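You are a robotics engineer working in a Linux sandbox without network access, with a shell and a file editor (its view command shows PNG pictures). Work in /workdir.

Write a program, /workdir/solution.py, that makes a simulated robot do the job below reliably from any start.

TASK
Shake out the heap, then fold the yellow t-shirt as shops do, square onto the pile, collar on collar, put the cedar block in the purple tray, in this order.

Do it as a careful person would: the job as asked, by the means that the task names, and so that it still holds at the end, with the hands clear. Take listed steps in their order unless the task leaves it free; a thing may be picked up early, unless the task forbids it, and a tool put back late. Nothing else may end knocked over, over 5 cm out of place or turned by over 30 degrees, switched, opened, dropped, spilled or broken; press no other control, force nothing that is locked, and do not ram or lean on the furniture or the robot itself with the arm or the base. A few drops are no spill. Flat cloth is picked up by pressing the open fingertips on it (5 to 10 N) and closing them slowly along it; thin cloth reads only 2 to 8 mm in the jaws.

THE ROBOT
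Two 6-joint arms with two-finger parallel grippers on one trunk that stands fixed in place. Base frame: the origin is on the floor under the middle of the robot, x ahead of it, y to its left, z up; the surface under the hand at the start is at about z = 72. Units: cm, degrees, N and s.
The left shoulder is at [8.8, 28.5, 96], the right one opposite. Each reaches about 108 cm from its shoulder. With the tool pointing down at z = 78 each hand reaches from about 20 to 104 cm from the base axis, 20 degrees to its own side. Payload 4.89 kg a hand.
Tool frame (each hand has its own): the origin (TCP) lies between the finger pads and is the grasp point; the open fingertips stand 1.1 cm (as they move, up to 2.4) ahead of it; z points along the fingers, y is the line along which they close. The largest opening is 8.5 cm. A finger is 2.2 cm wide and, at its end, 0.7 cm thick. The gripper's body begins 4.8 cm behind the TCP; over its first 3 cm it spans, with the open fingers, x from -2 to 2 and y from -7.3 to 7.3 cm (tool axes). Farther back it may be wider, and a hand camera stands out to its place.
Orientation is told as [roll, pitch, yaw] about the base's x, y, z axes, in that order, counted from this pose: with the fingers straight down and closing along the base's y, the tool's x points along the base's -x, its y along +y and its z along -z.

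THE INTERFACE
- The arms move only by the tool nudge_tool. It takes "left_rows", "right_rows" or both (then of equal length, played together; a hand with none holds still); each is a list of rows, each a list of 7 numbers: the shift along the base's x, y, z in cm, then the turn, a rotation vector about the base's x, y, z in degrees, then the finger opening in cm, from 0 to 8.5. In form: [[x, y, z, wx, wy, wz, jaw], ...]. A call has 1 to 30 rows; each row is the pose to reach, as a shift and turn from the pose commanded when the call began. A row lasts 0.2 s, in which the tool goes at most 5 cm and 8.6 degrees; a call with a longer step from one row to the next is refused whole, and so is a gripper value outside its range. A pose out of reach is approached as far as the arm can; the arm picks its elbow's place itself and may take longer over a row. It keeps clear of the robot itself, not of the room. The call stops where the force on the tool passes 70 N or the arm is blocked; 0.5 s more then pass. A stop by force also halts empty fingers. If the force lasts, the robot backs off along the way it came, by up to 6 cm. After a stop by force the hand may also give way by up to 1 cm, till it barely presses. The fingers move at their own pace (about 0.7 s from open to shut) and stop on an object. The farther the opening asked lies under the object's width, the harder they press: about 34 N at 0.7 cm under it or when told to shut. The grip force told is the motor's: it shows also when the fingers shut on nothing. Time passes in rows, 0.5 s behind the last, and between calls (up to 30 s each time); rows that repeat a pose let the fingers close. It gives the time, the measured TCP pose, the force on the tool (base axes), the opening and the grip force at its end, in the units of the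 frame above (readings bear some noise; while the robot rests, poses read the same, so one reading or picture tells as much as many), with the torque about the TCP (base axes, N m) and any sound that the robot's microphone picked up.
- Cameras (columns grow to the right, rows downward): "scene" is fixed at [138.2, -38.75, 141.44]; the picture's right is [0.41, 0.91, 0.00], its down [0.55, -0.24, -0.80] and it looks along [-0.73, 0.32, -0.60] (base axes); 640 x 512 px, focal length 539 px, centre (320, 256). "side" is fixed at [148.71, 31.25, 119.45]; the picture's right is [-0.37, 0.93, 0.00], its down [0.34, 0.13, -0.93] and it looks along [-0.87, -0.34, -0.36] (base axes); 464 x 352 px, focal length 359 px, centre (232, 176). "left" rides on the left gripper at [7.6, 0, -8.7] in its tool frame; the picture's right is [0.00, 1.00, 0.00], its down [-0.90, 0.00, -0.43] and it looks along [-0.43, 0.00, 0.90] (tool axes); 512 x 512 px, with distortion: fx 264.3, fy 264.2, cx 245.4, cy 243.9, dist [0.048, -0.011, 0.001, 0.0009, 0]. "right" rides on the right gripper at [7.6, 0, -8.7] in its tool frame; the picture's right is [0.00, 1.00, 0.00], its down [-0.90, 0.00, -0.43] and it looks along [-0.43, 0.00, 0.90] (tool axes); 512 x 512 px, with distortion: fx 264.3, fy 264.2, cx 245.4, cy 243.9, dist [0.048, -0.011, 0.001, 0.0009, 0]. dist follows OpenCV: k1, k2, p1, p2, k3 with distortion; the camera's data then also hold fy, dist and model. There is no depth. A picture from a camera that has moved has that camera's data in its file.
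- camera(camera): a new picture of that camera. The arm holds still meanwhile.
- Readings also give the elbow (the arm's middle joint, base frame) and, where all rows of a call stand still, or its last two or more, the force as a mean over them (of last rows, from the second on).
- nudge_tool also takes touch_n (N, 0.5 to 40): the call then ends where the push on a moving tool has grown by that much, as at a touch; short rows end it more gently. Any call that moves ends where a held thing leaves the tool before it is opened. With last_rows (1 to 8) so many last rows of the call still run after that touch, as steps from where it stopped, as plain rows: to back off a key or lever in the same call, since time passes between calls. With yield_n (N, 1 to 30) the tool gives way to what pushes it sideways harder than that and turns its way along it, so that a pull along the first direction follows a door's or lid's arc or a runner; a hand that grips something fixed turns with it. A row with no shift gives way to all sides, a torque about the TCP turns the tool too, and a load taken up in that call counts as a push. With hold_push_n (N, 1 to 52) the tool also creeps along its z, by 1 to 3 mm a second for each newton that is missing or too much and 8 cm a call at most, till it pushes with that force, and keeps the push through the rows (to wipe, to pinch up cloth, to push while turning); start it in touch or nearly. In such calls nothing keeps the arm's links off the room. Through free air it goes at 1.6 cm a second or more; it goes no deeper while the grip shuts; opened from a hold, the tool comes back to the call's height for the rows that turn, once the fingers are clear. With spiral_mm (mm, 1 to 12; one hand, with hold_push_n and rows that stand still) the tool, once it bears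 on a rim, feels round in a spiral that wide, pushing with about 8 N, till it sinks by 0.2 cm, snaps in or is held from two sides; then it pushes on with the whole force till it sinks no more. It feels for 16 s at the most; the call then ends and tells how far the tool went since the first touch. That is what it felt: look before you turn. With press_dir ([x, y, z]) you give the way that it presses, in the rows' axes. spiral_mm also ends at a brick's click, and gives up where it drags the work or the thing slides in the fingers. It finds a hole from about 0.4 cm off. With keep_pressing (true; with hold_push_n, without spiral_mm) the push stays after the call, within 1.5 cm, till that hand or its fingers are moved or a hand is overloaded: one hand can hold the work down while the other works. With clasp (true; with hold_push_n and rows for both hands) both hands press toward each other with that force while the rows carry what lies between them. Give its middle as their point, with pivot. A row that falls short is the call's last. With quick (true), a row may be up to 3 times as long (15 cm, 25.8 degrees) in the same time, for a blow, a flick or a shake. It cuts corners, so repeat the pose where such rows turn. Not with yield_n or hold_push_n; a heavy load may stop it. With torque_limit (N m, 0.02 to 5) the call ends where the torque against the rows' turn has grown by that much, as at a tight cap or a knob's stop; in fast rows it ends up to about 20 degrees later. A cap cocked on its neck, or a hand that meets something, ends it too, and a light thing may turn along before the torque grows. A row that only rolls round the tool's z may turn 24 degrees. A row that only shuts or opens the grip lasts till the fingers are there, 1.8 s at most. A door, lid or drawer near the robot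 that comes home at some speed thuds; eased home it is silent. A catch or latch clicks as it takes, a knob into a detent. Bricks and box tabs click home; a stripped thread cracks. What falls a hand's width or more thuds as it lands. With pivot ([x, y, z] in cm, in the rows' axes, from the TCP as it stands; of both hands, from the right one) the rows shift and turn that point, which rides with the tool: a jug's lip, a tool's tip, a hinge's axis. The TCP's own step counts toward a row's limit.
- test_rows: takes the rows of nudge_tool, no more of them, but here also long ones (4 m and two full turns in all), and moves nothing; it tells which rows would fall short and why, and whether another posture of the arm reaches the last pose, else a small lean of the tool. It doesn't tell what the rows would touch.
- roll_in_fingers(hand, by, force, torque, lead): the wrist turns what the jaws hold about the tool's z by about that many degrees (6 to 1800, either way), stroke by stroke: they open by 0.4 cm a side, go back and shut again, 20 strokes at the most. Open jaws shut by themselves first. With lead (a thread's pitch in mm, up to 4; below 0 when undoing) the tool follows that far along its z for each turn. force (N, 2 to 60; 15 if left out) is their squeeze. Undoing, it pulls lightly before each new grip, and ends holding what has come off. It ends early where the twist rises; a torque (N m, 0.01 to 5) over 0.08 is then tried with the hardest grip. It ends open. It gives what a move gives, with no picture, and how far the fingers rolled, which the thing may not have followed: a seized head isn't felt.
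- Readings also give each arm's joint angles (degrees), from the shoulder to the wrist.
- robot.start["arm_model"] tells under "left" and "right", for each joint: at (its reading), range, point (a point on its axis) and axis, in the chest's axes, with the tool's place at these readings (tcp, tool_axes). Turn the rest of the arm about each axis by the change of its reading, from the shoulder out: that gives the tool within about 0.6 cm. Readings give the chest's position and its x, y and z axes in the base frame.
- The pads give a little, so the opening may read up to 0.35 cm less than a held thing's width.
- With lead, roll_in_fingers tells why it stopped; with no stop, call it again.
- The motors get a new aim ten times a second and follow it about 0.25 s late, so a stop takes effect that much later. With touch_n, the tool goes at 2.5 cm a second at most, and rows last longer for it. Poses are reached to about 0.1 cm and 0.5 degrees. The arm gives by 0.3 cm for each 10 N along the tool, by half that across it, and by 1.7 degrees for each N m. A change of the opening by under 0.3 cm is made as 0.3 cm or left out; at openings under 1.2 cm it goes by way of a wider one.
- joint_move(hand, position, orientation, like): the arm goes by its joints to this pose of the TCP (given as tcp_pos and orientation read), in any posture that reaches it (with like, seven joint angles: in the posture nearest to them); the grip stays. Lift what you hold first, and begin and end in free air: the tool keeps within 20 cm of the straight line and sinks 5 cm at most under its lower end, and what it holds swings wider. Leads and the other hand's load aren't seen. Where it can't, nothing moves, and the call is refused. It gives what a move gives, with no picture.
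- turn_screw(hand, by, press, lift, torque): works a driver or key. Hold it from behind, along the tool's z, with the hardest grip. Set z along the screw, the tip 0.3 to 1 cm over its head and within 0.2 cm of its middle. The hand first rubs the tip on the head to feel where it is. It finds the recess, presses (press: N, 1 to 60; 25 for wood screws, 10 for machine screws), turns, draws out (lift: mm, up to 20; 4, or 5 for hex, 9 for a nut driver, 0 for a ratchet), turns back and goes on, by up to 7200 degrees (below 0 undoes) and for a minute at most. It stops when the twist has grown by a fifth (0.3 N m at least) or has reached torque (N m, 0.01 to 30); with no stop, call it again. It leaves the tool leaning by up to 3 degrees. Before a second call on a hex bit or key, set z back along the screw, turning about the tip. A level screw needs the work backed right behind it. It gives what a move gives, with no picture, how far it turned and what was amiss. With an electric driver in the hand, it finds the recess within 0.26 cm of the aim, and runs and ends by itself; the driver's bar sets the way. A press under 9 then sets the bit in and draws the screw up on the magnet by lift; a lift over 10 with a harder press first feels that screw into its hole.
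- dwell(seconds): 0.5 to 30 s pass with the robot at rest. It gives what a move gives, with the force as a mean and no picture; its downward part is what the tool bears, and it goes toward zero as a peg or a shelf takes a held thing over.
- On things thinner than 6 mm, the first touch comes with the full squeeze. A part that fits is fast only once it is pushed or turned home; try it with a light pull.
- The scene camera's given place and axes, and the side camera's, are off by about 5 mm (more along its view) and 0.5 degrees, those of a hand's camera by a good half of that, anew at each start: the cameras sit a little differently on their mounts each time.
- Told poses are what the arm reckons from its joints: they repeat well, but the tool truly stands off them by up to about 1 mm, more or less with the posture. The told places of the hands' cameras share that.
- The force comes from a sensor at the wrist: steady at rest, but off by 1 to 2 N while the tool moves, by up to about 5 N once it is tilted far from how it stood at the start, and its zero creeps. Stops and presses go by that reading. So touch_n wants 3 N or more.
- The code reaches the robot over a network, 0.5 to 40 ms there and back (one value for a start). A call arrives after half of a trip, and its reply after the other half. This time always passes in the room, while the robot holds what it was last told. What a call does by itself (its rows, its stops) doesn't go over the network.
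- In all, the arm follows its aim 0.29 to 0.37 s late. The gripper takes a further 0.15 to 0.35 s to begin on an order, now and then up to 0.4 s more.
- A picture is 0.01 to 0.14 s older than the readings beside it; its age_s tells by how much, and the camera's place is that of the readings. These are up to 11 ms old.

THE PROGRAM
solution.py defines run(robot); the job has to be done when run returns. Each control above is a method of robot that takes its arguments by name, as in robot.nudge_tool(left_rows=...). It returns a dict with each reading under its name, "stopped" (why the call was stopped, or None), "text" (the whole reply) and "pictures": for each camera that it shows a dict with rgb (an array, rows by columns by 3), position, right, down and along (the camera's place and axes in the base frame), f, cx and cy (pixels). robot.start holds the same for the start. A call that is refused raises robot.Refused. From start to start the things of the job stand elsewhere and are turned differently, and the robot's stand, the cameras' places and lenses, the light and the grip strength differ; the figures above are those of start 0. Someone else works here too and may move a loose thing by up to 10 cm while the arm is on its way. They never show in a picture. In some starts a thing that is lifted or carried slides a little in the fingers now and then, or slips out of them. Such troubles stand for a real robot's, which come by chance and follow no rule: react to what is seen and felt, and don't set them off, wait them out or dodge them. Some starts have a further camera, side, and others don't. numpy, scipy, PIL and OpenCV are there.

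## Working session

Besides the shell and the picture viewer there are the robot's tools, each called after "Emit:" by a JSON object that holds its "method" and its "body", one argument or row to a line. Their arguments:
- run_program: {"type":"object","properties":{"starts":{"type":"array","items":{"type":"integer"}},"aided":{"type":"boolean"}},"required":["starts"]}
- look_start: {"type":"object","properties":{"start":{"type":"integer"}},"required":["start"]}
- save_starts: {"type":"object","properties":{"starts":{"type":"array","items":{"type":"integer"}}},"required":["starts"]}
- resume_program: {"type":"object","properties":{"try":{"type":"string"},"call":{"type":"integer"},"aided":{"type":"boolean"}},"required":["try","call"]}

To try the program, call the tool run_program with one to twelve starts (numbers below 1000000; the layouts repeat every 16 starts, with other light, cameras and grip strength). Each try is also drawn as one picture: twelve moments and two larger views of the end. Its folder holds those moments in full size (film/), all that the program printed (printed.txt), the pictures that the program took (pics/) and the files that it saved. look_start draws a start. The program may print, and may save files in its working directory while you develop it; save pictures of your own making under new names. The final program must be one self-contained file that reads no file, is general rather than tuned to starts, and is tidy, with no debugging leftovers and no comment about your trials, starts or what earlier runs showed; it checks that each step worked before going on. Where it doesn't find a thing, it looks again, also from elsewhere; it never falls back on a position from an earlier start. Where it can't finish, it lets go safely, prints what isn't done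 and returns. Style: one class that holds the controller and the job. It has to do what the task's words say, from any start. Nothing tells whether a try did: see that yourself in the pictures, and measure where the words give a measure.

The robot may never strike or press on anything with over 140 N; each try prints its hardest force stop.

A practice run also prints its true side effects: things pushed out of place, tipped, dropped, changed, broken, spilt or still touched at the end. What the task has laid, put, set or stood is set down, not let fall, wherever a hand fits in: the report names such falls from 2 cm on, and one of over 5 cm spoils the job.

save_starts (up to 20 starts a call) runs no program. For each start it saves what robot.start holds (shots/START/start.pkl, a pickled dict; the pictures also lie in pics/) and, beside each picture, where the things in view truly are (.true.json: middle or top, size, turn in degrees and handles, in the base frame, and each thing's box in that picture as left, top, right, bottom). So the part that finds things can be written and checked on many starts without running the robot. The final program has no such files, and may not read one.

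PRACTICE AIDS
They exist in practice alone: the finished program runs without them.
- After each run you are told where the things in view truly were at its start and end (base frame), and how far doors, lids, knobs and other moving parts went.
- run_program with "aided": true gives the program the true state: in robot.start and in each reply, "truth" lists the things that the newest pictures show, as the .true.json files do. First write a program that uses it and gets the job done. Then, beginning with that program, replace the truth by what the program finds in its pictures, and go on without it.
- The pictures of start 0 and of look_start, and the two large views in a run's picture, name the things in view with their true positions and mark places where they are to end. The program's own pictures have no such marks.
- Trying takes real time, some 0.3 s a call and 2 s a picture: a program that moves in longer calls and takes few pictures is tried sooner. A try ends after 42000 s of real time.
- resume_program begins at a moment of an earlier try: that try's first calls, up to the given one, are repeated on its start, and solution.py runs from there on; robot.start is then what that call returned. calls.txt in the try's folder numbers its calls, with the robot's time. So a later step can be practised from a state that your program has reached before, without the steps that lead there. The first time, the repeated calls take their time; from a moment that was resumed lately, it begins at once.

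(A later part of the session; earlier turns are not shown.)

```bash
cd /workdir && sed -n 800,1192p dev/main.py
```

```text
    def lies_flat(self, frame):
        """The shirt's fitted frame, and how far its outline is from that of a flat shirt (cm)."""
        frame = self.fit(FLAT, frame)
        ring = local(frame, outline(self.shirt))
        body = ring[(ring[:, 0] < 20.0) | (np.abs(ring[:, 1]) < 11.0)]
        astray = max(abs(cv2.pointPolygonTest(FLAT.astype(np.float32), tuple(p), True)) for p in body.tolist())
        tucked = sample(depth_in(~self.shirt), placed(frame, resampled(FLAT, 0.5))).max()
        length = ring[:, 0].max() - np.median(ring[ring[:, 0] < ring[:, 0].min() + 6.0, 0])
        self.note('flat', frame, astray, tucked, length)  # dev
        return frame, max(astray, 0.85 * tucked, LENGTH - length)

    def shake_out(self):
        """Gets the shirt flat and face down, its hem the way that the pile's collar points. Gives its frame.

        A heap is first hung up by two ends. Once the hem shows, the shirt is hung up by that and laid crosswise,
        which may turn it over, and then lengthwise with the same face up, which leaves the shoulders smooth.
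        """
        wanted = AHEAD * np.sign(direction(self.pile[2])[0])
        spot, drawn, rumpled = GRID[self.shirt].mean(0), None, 0
        for attempt in range(ROUNDS):
            place = self.free_spot((46, 52), (65, 0))
            self.note('place', place, 'wanted', wanted)  # dev
            if self.on_pile() or np.linalg.norm(spot - place) > 22.0:
                (self.lift_off if self.on_pile() else self.fetch)(place)
                spot, drawn = place, None
            pictures = self.see_shirt(spot)
            spot = GRID[self.shirt].mean(0)
            if self.on_pile() or np.linalg.norm(spot - place) > 22.0:
                continue
            frame, ends = self.hem()
            flat = False
            if frame is not None:
                frame, error = self.lies_flat(frame)
                flat = error < 2.0 + 0.07 * attempt
            rumpled = 0 if flat else rumpled + 1
            if frame is None or rumpled > 2:
                if frame is not None:
                    ends = self.sleeve_ends(frame)
                else:
                    ends = self.far_ends() if drawn is None else self.trailing_ends(drawn)
                spot, drawn = self.lay_out(ends, None, [(1.0, place, wanted, False), (0.0, place, -wanted, False)], 36.0)
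                rumpled = 0
                continue
            front = flat and self.shows_front(pictures, frame, 0.4)
            if flat and not front and direction(frame[2]) @ wanted < -0.97:
                return frame
            options = [(6.5, self.free_spot((46, 45), (65, 0)), wanted, False)] if flat and not front else []
            spot, drawn = self.lay_out(ends, -direction(frame[2]), options + self.crosswise(front), LENGTH)
        raise Setback("the shirt would not lie flat")

    def crosswise(self, turn_over):
        """The options for laying the shirt crosswise, or a little aslant, with more merit if turned over as asked."""
        options = []
        for side, slant in itertools.product((1.0, -1.0), (0.0, 13.0)):
            middle = self.free_spot((35 + 0.6 * slant, 47), (60.0, -6.0 * side))
            options += [(-3.0 * (flip != turn_over) - 0.1 * middle[1] * side - slant / 25, middle,
                         direction(side * (90 + slant)), flip) for flip in (False, True)]
        return options

    def edge_at(self, frame, along, side):
        """How far out the shirt's edge lies on one side, at some distance from the hem."""
        points = local(frame, GRID[self.shirt])
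        return np.max(side * points[np.abs(points[:, 0] - along) < 0.8, 1], initial=0.0)

    def fold_sides(self, frame):
        """Folds both sides in with their sleeves, to the pile's width. Gives the strip's frame."""
        half, model = self.size[1] / 2 - 0.6, resampled(FLAT, 0.4)
        for side in (1.0, -1.0):
            model[:, 1] = side * np.minimum(side * model[:, 1], half)
            for _ in range(3):
                ring = local(frame, outline(self.shirt)) * (1.0, side)
                cuff = ring[np.argmax(ring @ (0.6, 1.0))]
                out, takes = side * across(direction(frame[2])), []
                for along, slack, thick in ((ring[ring[:, 1] > half, 0].min() + 2.4, -0.6, 0.2),
                                            (cuff[0] - 0.8, 0.5, 0.3)):
                    far = self.edge_at(frame, along, side) - 2.5
                    spot, goal = placed(frame, [(along, side * far), (along, side * (2 * half - far + slack))])
                    takes.append((spot, thick, goal))
                    self.note('take', along, far)  # dev
                held = self.turn_over(takes, out, 1.2)
                self.see_shirt(placed(frame, (LENGTH / 2, 0.0)), 0.7)
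                if held:
                    break
            frame = self.fit(model, frame)
            edges = np.array([self.edge_at(frame, along, side) for along in np.arange(2.5, LENGTH - 4.0, 1.5)])
            self.note('side', frame, edges)  # dev
            if np.abs(edges - half).max() > 1.6:
                raise Setback("a side did not fold straight")
        return frame

    def end_at(self, frame, beside, end):
        """How far along the shirt's edge lies at one end, at some distance from its middle line."""
        points = local(frame, GRID[self.shirt])
        along = points[np.abs(points[:, 1] - beside) < 0.6, 0]
        if not len(along):
            raise Setback("the shirt has moved")
        return end * np.max(end * along)

    def fold_hem(self, frame):
        """Folds the hem up to the shoulders."""
        for _ in range(3):
            top = local(frame, GRID[self.shirt])[:, 0].max()
            takes = []
            for side in (1, -1):
                beside = side * (self.edge_at(frame, 3.0, side) - 1.6)
                spot = (self.end_at(frame, beside, -1) + 2.3, beside)
                goal = (top - 3.8, side * (self.edge_at(frame, top - 6.0, side) - 1.6))
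                takes.append((placed(frame, spot), 0.4, placed(frame, goal)))
            held = self.turn_over(takes, -direction(frame[2]), 2.0, 0.6)
            self.see_shirt(placed(frame, (0.7 * LENGTH, 0.0)), 1.5)
            if held:
                return
        raise Setback("the hem did not stay in the fingers")

    def package(self, toward):
        """The folded shirt's frame, headed near some direction, its length and width, and how far it bulges."""
        middle, axis, _, _ = rectangle(self.shirt)
        frame = np.append(middle, nearest(heading(axis), heading(toward), 90.0))
        points = local(frame, GRID[self.shirt])
        inner = points[np.abs(points[:, 0]) < 0.33 * np.ptp(points[:, 0])]
        frame[2] += np.degrees(np.arctan(np.polyfit(inner[:, 0], inner[:, 1], 1)[0]))
        points = local(frame, GRID[self.shirt])
        low, high = points.min(0), points.max(0)
        frame[:2] = placed(frame, (low + high) / 2)
        return frame, high - low, 1 - len(points) * CELL ** 2 / np.prod(high - low)

    def fold_grip(self, hand, frame, spot):
        """The pinch of the folded shirt's fold, leaning along it as the hand will have to over the pile."""
        p, out = self.pinching(hand, placed(frame, spot), direction(frame[2]), 0.8, 5.0)
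        stops = ((self.size[0] / 2, PILE + self.size[0] - 4.0), (-spot[0], PILE))
        leans = [self.reaching(hand, pose(placed(self.pile, (along, spot[1])), up))[LEAN] for along, up in stops]
        tilt = np.clip(np.mean(leans, 0) @ across(out), -25.0, 25.0)
        p[LEAN] += tilt * across(out)
        return shifted(p, up=1.1 * np.sin(np.radians(abs(tilt)))), out

    def way_to_pile(self, frame, spots, grips, length, lean):
        """The hands' poses that hang the folded shirt up, set its collar on the pile's and draw the fold down.

        Where the reach of the hand from the far side ends, both set the collar down a little aside or let go early.
        """
        far, normal = "right" if self.pile[1] > 0 else "left", direction(frame[2])
        hang, turn = length / 2 + spots[far][0], nearest(self.pile[2] - frame[2], 0.0)
        begin, end = length / 2 - 1.0, -spots[far][0] - 1.0
        short, touch = np.zeros(2), placed(self.pile, (begin, spots[far][1]))
        while self.spare(far, self.reaching(far, pose(touch + short, PILE + hang + 2.0))) < 0.3:
            short += 0.2 * (SIDE[far] * across(AHEAD) if abs(short[1]) < 1.2 else unit(BASE[far][:2] - touch))
        self.note('short', short, 'spots', spots['left'], spots['right'], grips[far][0])  # dev
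        ways = {}
        for hand, spot in spots.items():
            spot = spot + (0.0, 0.3 * np.sign(spot[1]))
            tilt = across(normal) * (grips[hand][0][LEAN] @ across(normal))
            first, last = placed(self.pile, [(begin, spot[1]), (end, spot[1])]) + [short, short / 2]
            stops = [(placed(frame, spot - (back, 0.0)), height, 0.0, over)
                     for back, height, over in ((2.5, 7.0, 0.2), (10.0, 18.0, 0.4), (13.0, PILE + hang + 3.0, 0.5))]
            stops += [((stops[-1][0] + first) / 2, PILE + hang + 3.0, turn / 2, 0.5)]
            stops += [(first, PILE + hang + 2.0, turn, 0.5)]
            stops += [(first + f * (last - first), PILE + 1.6 + (1 - f) * (hang - 3.0), turn, 0.5 + f / 2)
                      for f in np.linspace(0.0, 1.0, 21)]
            ways[hand] = [self.turned(hand, grips[hand], normal, *stop, lean, tilt) for stop in stops]
        reached = max(k for k, p in enumerate(ways[far]) if self.spare(far, p) > 0.3)
        self.note('open', reached, np.array([p[LEAN] for p in ways[far][5:reached + 1:4]]))  # dev
        return {hand: way[:reached + 1] for hand, way in ways.items()}

    def carry_to_pile(self):
        """Takes the folded shirt by its fold and lays it on the pile, front up. Tells whether it did."""
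        frame, size, hollow = self.package(direction(self.pile[2]))
        self.note('package', frame, size, hollow)  # dev
        if np.abs(size - self.size).max() > 2.3 or hollow > 0.16:
            raise Setback("the folded shirt is not the pile's size")
        sides = {hand: SIDE[hand] * np.sign(direction(frame[2])[0]) for hand in HANDS}
        beside = {hand: side * (self.edge_at(frame, size[0] / 2 - 4.0, side) - 1.8) for hand, side in sides.items()}
        spots = {hand: np.array([min(self.end_at(frame, at, 1) for at in beside.values()) - 2.9, beside[hand]])
                 for hand in HANDS}
        grips = {hand: self.fold_grip(hand, frame, spot) for hand, spot in spots.items()}
        plans = [self.easiest(grips, self.way_to_pile(frame, spots, grips, size[0], lean)) for lean in (35, 27, 18, 5)]
        self.note('margin', np.array([plan[0] for plan in plans]))  # dev
        _, grips, ways = max(plans, key=lambda plan: min(plan[0], 2.0))
        if self.pinch(grips, 9.0):
            self.move({hand: way[:3] for hand, way in ways.items()}, step=3.0)
            self.show('hung')  # dev
            self.peek()  # dev
            if self.holding(HANDS):
                self.move({hand: way[3:5] for hand, way in ways.items()}, step=3.0)
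                self.show('over')  # dev
                self.peek()  # dev
                self.move({hand: way[5:] for hand, way in ways.items()}, step=2.2)
                self.show('laid')  # dev
                self.peek()  # dev
                self.release(jaw=2.5)
                return True
            self.move({hand: way[1::-1] + [shifted(grips[hand][0], up=1.0, jaw=0.0)] for hand, way in ways.items()})
        self.release(jaw=2.5)
        self.see_shirt(frame[:2], 1.5)
        return False

    def see_pile(self, hand):
        """Takes the shirt's region on the pile from close above."""
        pictures = self.look_closely(hand, self.pile[:2], 46.0)
        found = regions(self.coloured(pictures, PILE + 1.2)["yellow"], 120.0)
        if not found:
            raise Setback("the shirt is not on the pile")
        self.shirt = found[0]
        self.snap(pictures, PILE + 1.2, self.pile[:2])  # dev
        self.peek()  # dev
        return pictures

    def tug(self, hand, frame):
        """Draws the shirt, as it lies, by the middle of its fold until it is in the middle of the pile."""
        spot = (self.end_at(frame, 0.0, -1) + 2.2, 0.0)
        grip, out = self.pinching(hand, placed(frame, spot), -direction(frame[2]), 0.0)
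        if self.pinch({hand: (shifted(grip, up=PILE + 0.7), out)}, 5.0):
            raised = shifted(self.aim[hand], up=0.7)
            raised[LEAN] += 15.0 * out
            drawn = shifted(raised, placed(self.pile, spot) - placed(frame, spot) + 0.3 * out)
            drawn[LEAN] += 15.0 * out
            self.move({hand: [self.reaching(hand, p) for p in (raised, drawn)]}, step=0.8)
            self.show('tugged')  # dev
            self.peek()  # dev
        self.release([hand], 2.5)

    def sticking_out(self, frame, size):
        """How far anything stands out from the folded shirt's sides or its fold (cm)."""
        edges = [[self.edge_at(frame, along, side) for along in np.arange(1 - size[0] / 2, size[0] / 2 - 2, 0.5)]
                 for side in (1, -1)]
        edges += [[-self.end_at(frame, beside, -1) for beside in np.arange(1 - size[1] / 2, size[1] / 2 - 1, 0.5)]]
        return max(max(edge) - np.percentile(edge, 25) for edge in edges)

    def square_up(self):
        """Makes sure that the shirt lies on the pile with its size and edges, and shows its collar.

        The first results have to keep within the limits by more than the cameras may be off.
        """
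        hand = "left" if self.pile[1] > 0 else "right"
        for tugs in range(3):
            pictures = self.see_pile(hand)
            frame, size, hollow = self.package(direction(self.pile[2]))
            ring = local(self.pile, outline(self.shirt))
            edges = np.array([ring.max(0), -ring.min(0)]) - self.size / 2
            self.note('on pile', local(self.pile, frame[:2]), nearest(frame[2] - self.pile[2], 0.0), size, hollow, edges, self.sticking_out(frame, size))  # dev
            if tugs == 2 or not 1.0 < local(self.pile, frame[:2])[0] < 6.0:
                break
            self.tug(hand, frame)
        self.results += 1
        limit = min(1.7 + 0.25 * self.results, 2.4)
        if np.abs([*edges, size - self.size]).max() > limit or abs(nearest(frame[2] - self.pile[2], 0.0)) > 7.0:
            raise Setback("the shirt does not lie square on the pile")
        if hollow > 0.16 or max(self.sticking_out(frame, size), size[1] - self.size[1]) > 1.5:
            raise Setback("the shirt on the pile is not neat")
        if not self.shows_front(pictures, np.append(placed(frame, (size[0] / 2 - LENGTH, 0.0)), frame[2]), PILE + 1.6):
            raise Setback("the collar does not show in the middle")

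    def fold_shirt(self):
        """Takes the shirt from wherever it lies to the top of the pile."""
        self.piled = False
        self.survey()
        if self.size is None:
            self.measure_pile()
        frame = self.fold_sides(self.shake_out())
        self.note('SIDES', frame)  # dev
        self.fold_hem(frame)
        self.note('HEM')  # dev
        self.measure_pile()
        if not any(self.carry_to_pile() for _ in range(3)):
            raise Setback("the folded shirt did not stay in the fingers")
        self.piled = True
        self.square_up()

    def find(self, finder, spot, height, distance):
        """The middle and long axis of a small thing, from close above; None if it isn't near the spot."""
        hand = min(HANDS, key=lambda hand: np.linalg.norm(spot - BASE[hand][:2]))
        pictures = self.look_closely(hand, spot, distance)
        masks = self.coloured(pictures, height)
        self.snap(pictures, height, spot)  # dev
        for mask in finder(masks):
            middle, axis, length, width = rectangle(mask)
            self.note('found', middle, heading(axis), length, width)  # dev
            if np.linalg.norm(middle - spot) < 16.0 and masks["seen"][depth_in(~mask) < 0.8].all():
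                return middle, axis
        return None

    def block_pose(self, hand, spot, axis, height, jaw):
        """The pose with the jaws along an axis."""
        return self.reaching(hand, pose(spot, height, nearest(heading(axis) - 90, 0.0, 180.0), jaw=jaw))

    def lower(self, hand, goal):
        """Goes down until the hand or what it holds touches. Gives how far above the goal that was."""
        self.play(self.rows({hand: goal}, step=0.5), touch_n=4.0)
        return self.aim[hand][2] - goal[2]

    def finger_room(self, spot, axis, jaw, tray):
        """How far from the tray and the pile the open fingertips come down (cm)."""
        tips = spot + np.outer((1.0, -1.0), axis) * (jaw / 2 + 0.4)
        things = ((np.append(tray[0], heading(tray[1])), np.array(TRAY)), (self.pile, self.size))
        return min((np.abs(local(frame, tips)) - size / 2).max(1).min() for frame, size in things)

    def grip_block(self, hand, spot, axis, jaw):
        """Shuts the jaws on the block as low down as they get. Gives how far above its foot that was."""
        self.travel({hand: self.block_pose(hand, spot, axis, 5.5, jaw), OTHER[hand]: self.rest(OTHER[hand])}, APPROACH)
        above = self.lower(hand, self.block_pose(hand, spot, axis, 0.4, jaw))
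        self.move({hand: [shifted(self.aim[hand], up=0.3 if above > 0.5 else -0.2, jaw=0.0)] * 6})
        self.show('gripped')  # dev
        return above

    def carry_block(self, hand, stops):
        """Carries the block through stops (middle, the jaws' axis, height) and lowers it. Gives where it touches."""
        jaw = max(self.width(hand) - 1.0, 0.0)
        self.move({hand: [self.block_pose(hand, *stop, jaw) for stop in stops]}, step=3.5)
        self.show('carried')  # dev
        return self.lower(hand, self.block_pose(hand, *stops[-1][:2], -0.2, jaw))

    def move_block(self, block, tray, other_way):
        """Takes the block, by its ends if the fingers have room, and sets it down in the tray or on the way to it.

        Tells whether the fingers got hold of it.
        """
        spot, grips = block[0], [(block[1], 8.0), (across(block[1]), 6.4)]
        rooms = [min(self.finger_room(spot, *grip, tray), most) for grip, most in zip(grips, (2.0, 1.5))]
        axis, jaw = grips[np.argmax(rooms) ^ other_way]
        near = "left" if tray[0][1] > 0 else "right"
        hand = near if spot[1] * SIDE[near] > -15.0 else OTHER[near]
        above = self.grip_block(hand, spot, axis, jaw)
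        held = self.width(hand) > 1.5
        self.note('block', rooms, jaw, above, held)  # dev
        if held:
            height = 1.6 + above + 3.0 * (sample(self.room.astype(float), [spot])[0] < 0.5)
            self.block = self.free_spot((24, 24), (62, 0))
            stops = [(spot, axis, height), (self.block, across(AHEAD), height)]
            if hand == near and above < 1.0:
                entry = tray[0] - 20.0 * tray[1] * np.sign(tray[1][1] * tray[0][1])
                way_in = [(entry, tray[1], height), ((3 * entry + tray[0]) / 4, tray[1], 4.8), (*tray, 4.8)]
                self.block = tray[0]
                if self.carry_block(hand, stops[:1] + way_in) > 2.4:
                    self.block = entry
                    self.carry_block(hand, way_in[::-1])
            else:
                self.carry_block(hand, stops)
            self.show('set')  # dev
        self.move({hand: [shifted(self.aim[hand], up=0.5, jaw=self.width(hand) + 1.7)] * 4})
        self.move({hand: self.reaching(hand, shifted(self.aim[hand], up=9.0))})
        return held

    def stow_block(self):
        """Puts the block in the tray, by way of the table's middle if one arm doesn't reach both."""
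        misses = 0
        for _ in range(8):
            tray = self.tray is not None and self.find(self.trays, self.tray, 1.8, 40.0)
            block = self.block is not None and self.find(self.blocks, self.block, 1.1, 34.0)
            if not tray or not block:
                self.survey()
                continue
            self.tray, self.block = tray[0], block[0]
            if np.all(np.abs(local(np.append(tray[0], heading(tray[1])), block[0])) < (5.5, 2.0)):
                return
            misses = 0 if self.move_block(block, tray, misses % 2) else misses + 1
        raise Setback("the block would not go in the tray")

    def let_go(self):
        """Sets down whatever the hands hold and takes them clear."""
        held = [hand for hand in HANDS if self.width(hand) > self.aim[hand][JAW] + 0.1]
        for hand in HANDS:
            if hand in held:
                self.lower(hand, self.reaching(hand, shifted(self.aim[hand], up=TABLE + 0.5 - self.aim[hand][2])))
        if held:
            self.release(held, 6.5)
        self.travel({hand: self.rest(hand) for hand in HANDS})

    def attempt(self, step, times):
        """Does a step, anew after a setback, so many times at most. Tells whether it worked."""
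        for setbacks in range(times):
            try:
                if setbacks:
                    self.let_go()
                step()
                return True
            except (Setback, self.robot.Refused) as setback:
                print("Setback:", setback)
                self.note('SETBACK', setback)  # dev
        return False

    def run(self):
        """Does the steps in their order. The block is put away only once the shirt is on the pile."""
        folded = self.attempt(self.fold_shirt, 5)
        stowed = (folded or self.piled) and self.attempt(self.stow_block, 6)
        clear = self.attempt(self.let_go, 3)
        for done, name in ((folded, "folding the shirt neatly onto the pile"), (stowed, "putting the block in the tray"),
                           (clear, "taking the hands clear")):
            if not done:
                print("Not done:", name)


def run(robot):
    ShirtFolder(robot).run()
```

```bash
cd /workdir && cat dev/dev.py; cat dev/build.sh; cat dev/r5.py; cat dev/ed.py; ls runs | tail -20
```

```text
import time
T0 = time.time()
np.set_printoptions(precision=1, suppress=True, linewidth=200)
def _note(self, *a):
    with open('log.txt', 'a') as f:
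        print(f'[{time.time()-T0:5.0f} {self.state["clock"]:5.1f}]', *[np.round(x, 1).tolist() if isinstance(x, np.ndarray) else round(float(x), 2) if isinstance(x, (float, np.floating)) else x for x in a], file=f)
def _show(self, tag):
    self.note(' ', tag, *[x for h in HANDS for x in ('|', str(self.measured(h, self.aim[h])[:6]).replace('  ',' ').replace('  ',' '), 'F', self.force(h), 'T', (np.array(self.state[h+'_wrist_torque'])*100).round()[:2], 'w', self.width(h), 'j', round(self.state[h+'_joint angles'][6]), round(self.twist(h,self.aim[h])))])
def _odd(self):
    odd = [l for l in self.state['text'].split('\n') if not l.startswith(('clock', 'left_', 'right_', 'chest', 'left joints', 'right joints')) and 'as was asked' not in l and not l.startswith('stops so far')]
    if odd: self.note('    !', ' / '.join(odd)[:240])
def _snap(self, pictures, height, mid=None):
    self.n = getattr(self, 'n', 0) + 1
    rgb, w = self.redrawn(pictures[0], height)
    for p in pictures[1:]:
        r2, w2 = self.redrawn(p, height); rgb = np.where((w2 > w)[..., None], r2, rgb); w = np.maximum(w, w2)
    im = np.clip(rgb - 4, 0, 255).astype(np.uint8); im[w == 0] //= 2
    edge = ndimage.binary_dilation(self.shirt, iterations=2) & ~ndimage.binary_dilation(self.shirt); im[edge] = (0, 0, 255)
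    c = cells(GRID[self.shirt].mean(0) if mid is None else mid).astype(int); im = np.pad(im, ((120, 120), (120, 120), (0, 0)))
    im = np.ascontiguousarray(im[c[0]:c[0] + 240, c[1]:c[1] + 240][::-1, ::-1, ::-1])
    cv2.putText(im, f'{self.n} t{self.state["clock"]:.0f}', (2, 12), 0, .4, (255, 0, 0), 1)
    cv2.imwrite(f'snap_{self.n:02d}.png', im); self.note('snap', self.n, GRID[self.shirt].mean(0), int(self.shirt.sum() * CELL ** 2))
def _peek(self):
    self.robot.camera(camera='side' if 'side' in self.robot.start['pictures'] and self.robot.start['pictures']['side']['position'][0] > 100 else 'scene')
ShirtFolder.note, ShirtFolder.show, ShirtFolder.odd, ShirtFolder.snap, ShirtFolder.peek = _note, _show, _odd, _snap, _peek
ShirtFolder.doubt = lambda self, why: self.note('DOUBT', why)
cd /workdir; cat dev/main.py dev/dev.py dev/$1.py > solution.py; python -m py_compile solution.py && rm -rf __pycache__; python -m pyflakes solution.py 2>/dev/null
def run(robot):
    import traceback, os
    b = ShirtFolder(robot); n = int(os.getcwd().split('start')[-1])
    def once(name, after=True, skip=0):
        real, left = getattr(b, name), [skip]
        def wrapped(*a, **k):
            left[0] -= 1
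            if left[0] != -1: return real(*a, **k)
            if after: real(*a, **k)
            raise Setback('injected at ' + name)
        setattr(b, name, wrapped)
    fault = {1: ('square_up',), 2: ('fold_hem',), 3: ('shake', True, 1)}.get(n // 1600)
    if fault: once(*fault); b.note('FAULT', fault)
    try: b.run()
    except Exception: b.note(traceback.format_exc())
    b.note('END')
import re
class Ed:
    def __init__(s,f='main.py'): s.f=f; s.s=open(f).read()
    def rep(s,a,b,n=1):
        assert s.s.count(a)>=1,a
        assert n!=1 or s.s.count(a)==1,(a,s.s.count(a))
        s.s=s.s.replace(a,b)
    def func(s,name,new):
        m=re.search(r'^    (@staticmethod\n    )?def %s\(.*?(?=^    (@staticmethod|def |# ----)|^\ndef |\Z)'%name,s.s,re.S|re.M)
        assert m,name
        s.s=s.s[:m.start()]+(new.strip('\n')+'\n\n' if new else '')+s.s[m.end():]
    def save(s): open(s.f,'w').write(s.s)
019_start56
019_start58
019_start60
019_start61
019_start62
019_start63
019_start67
023_start105
024_start153
024_start169
024_start205
024_start206
024_start210
024_start212
024_start217
024_start243
024_start56
024_start59
024_start60
024_start83
```

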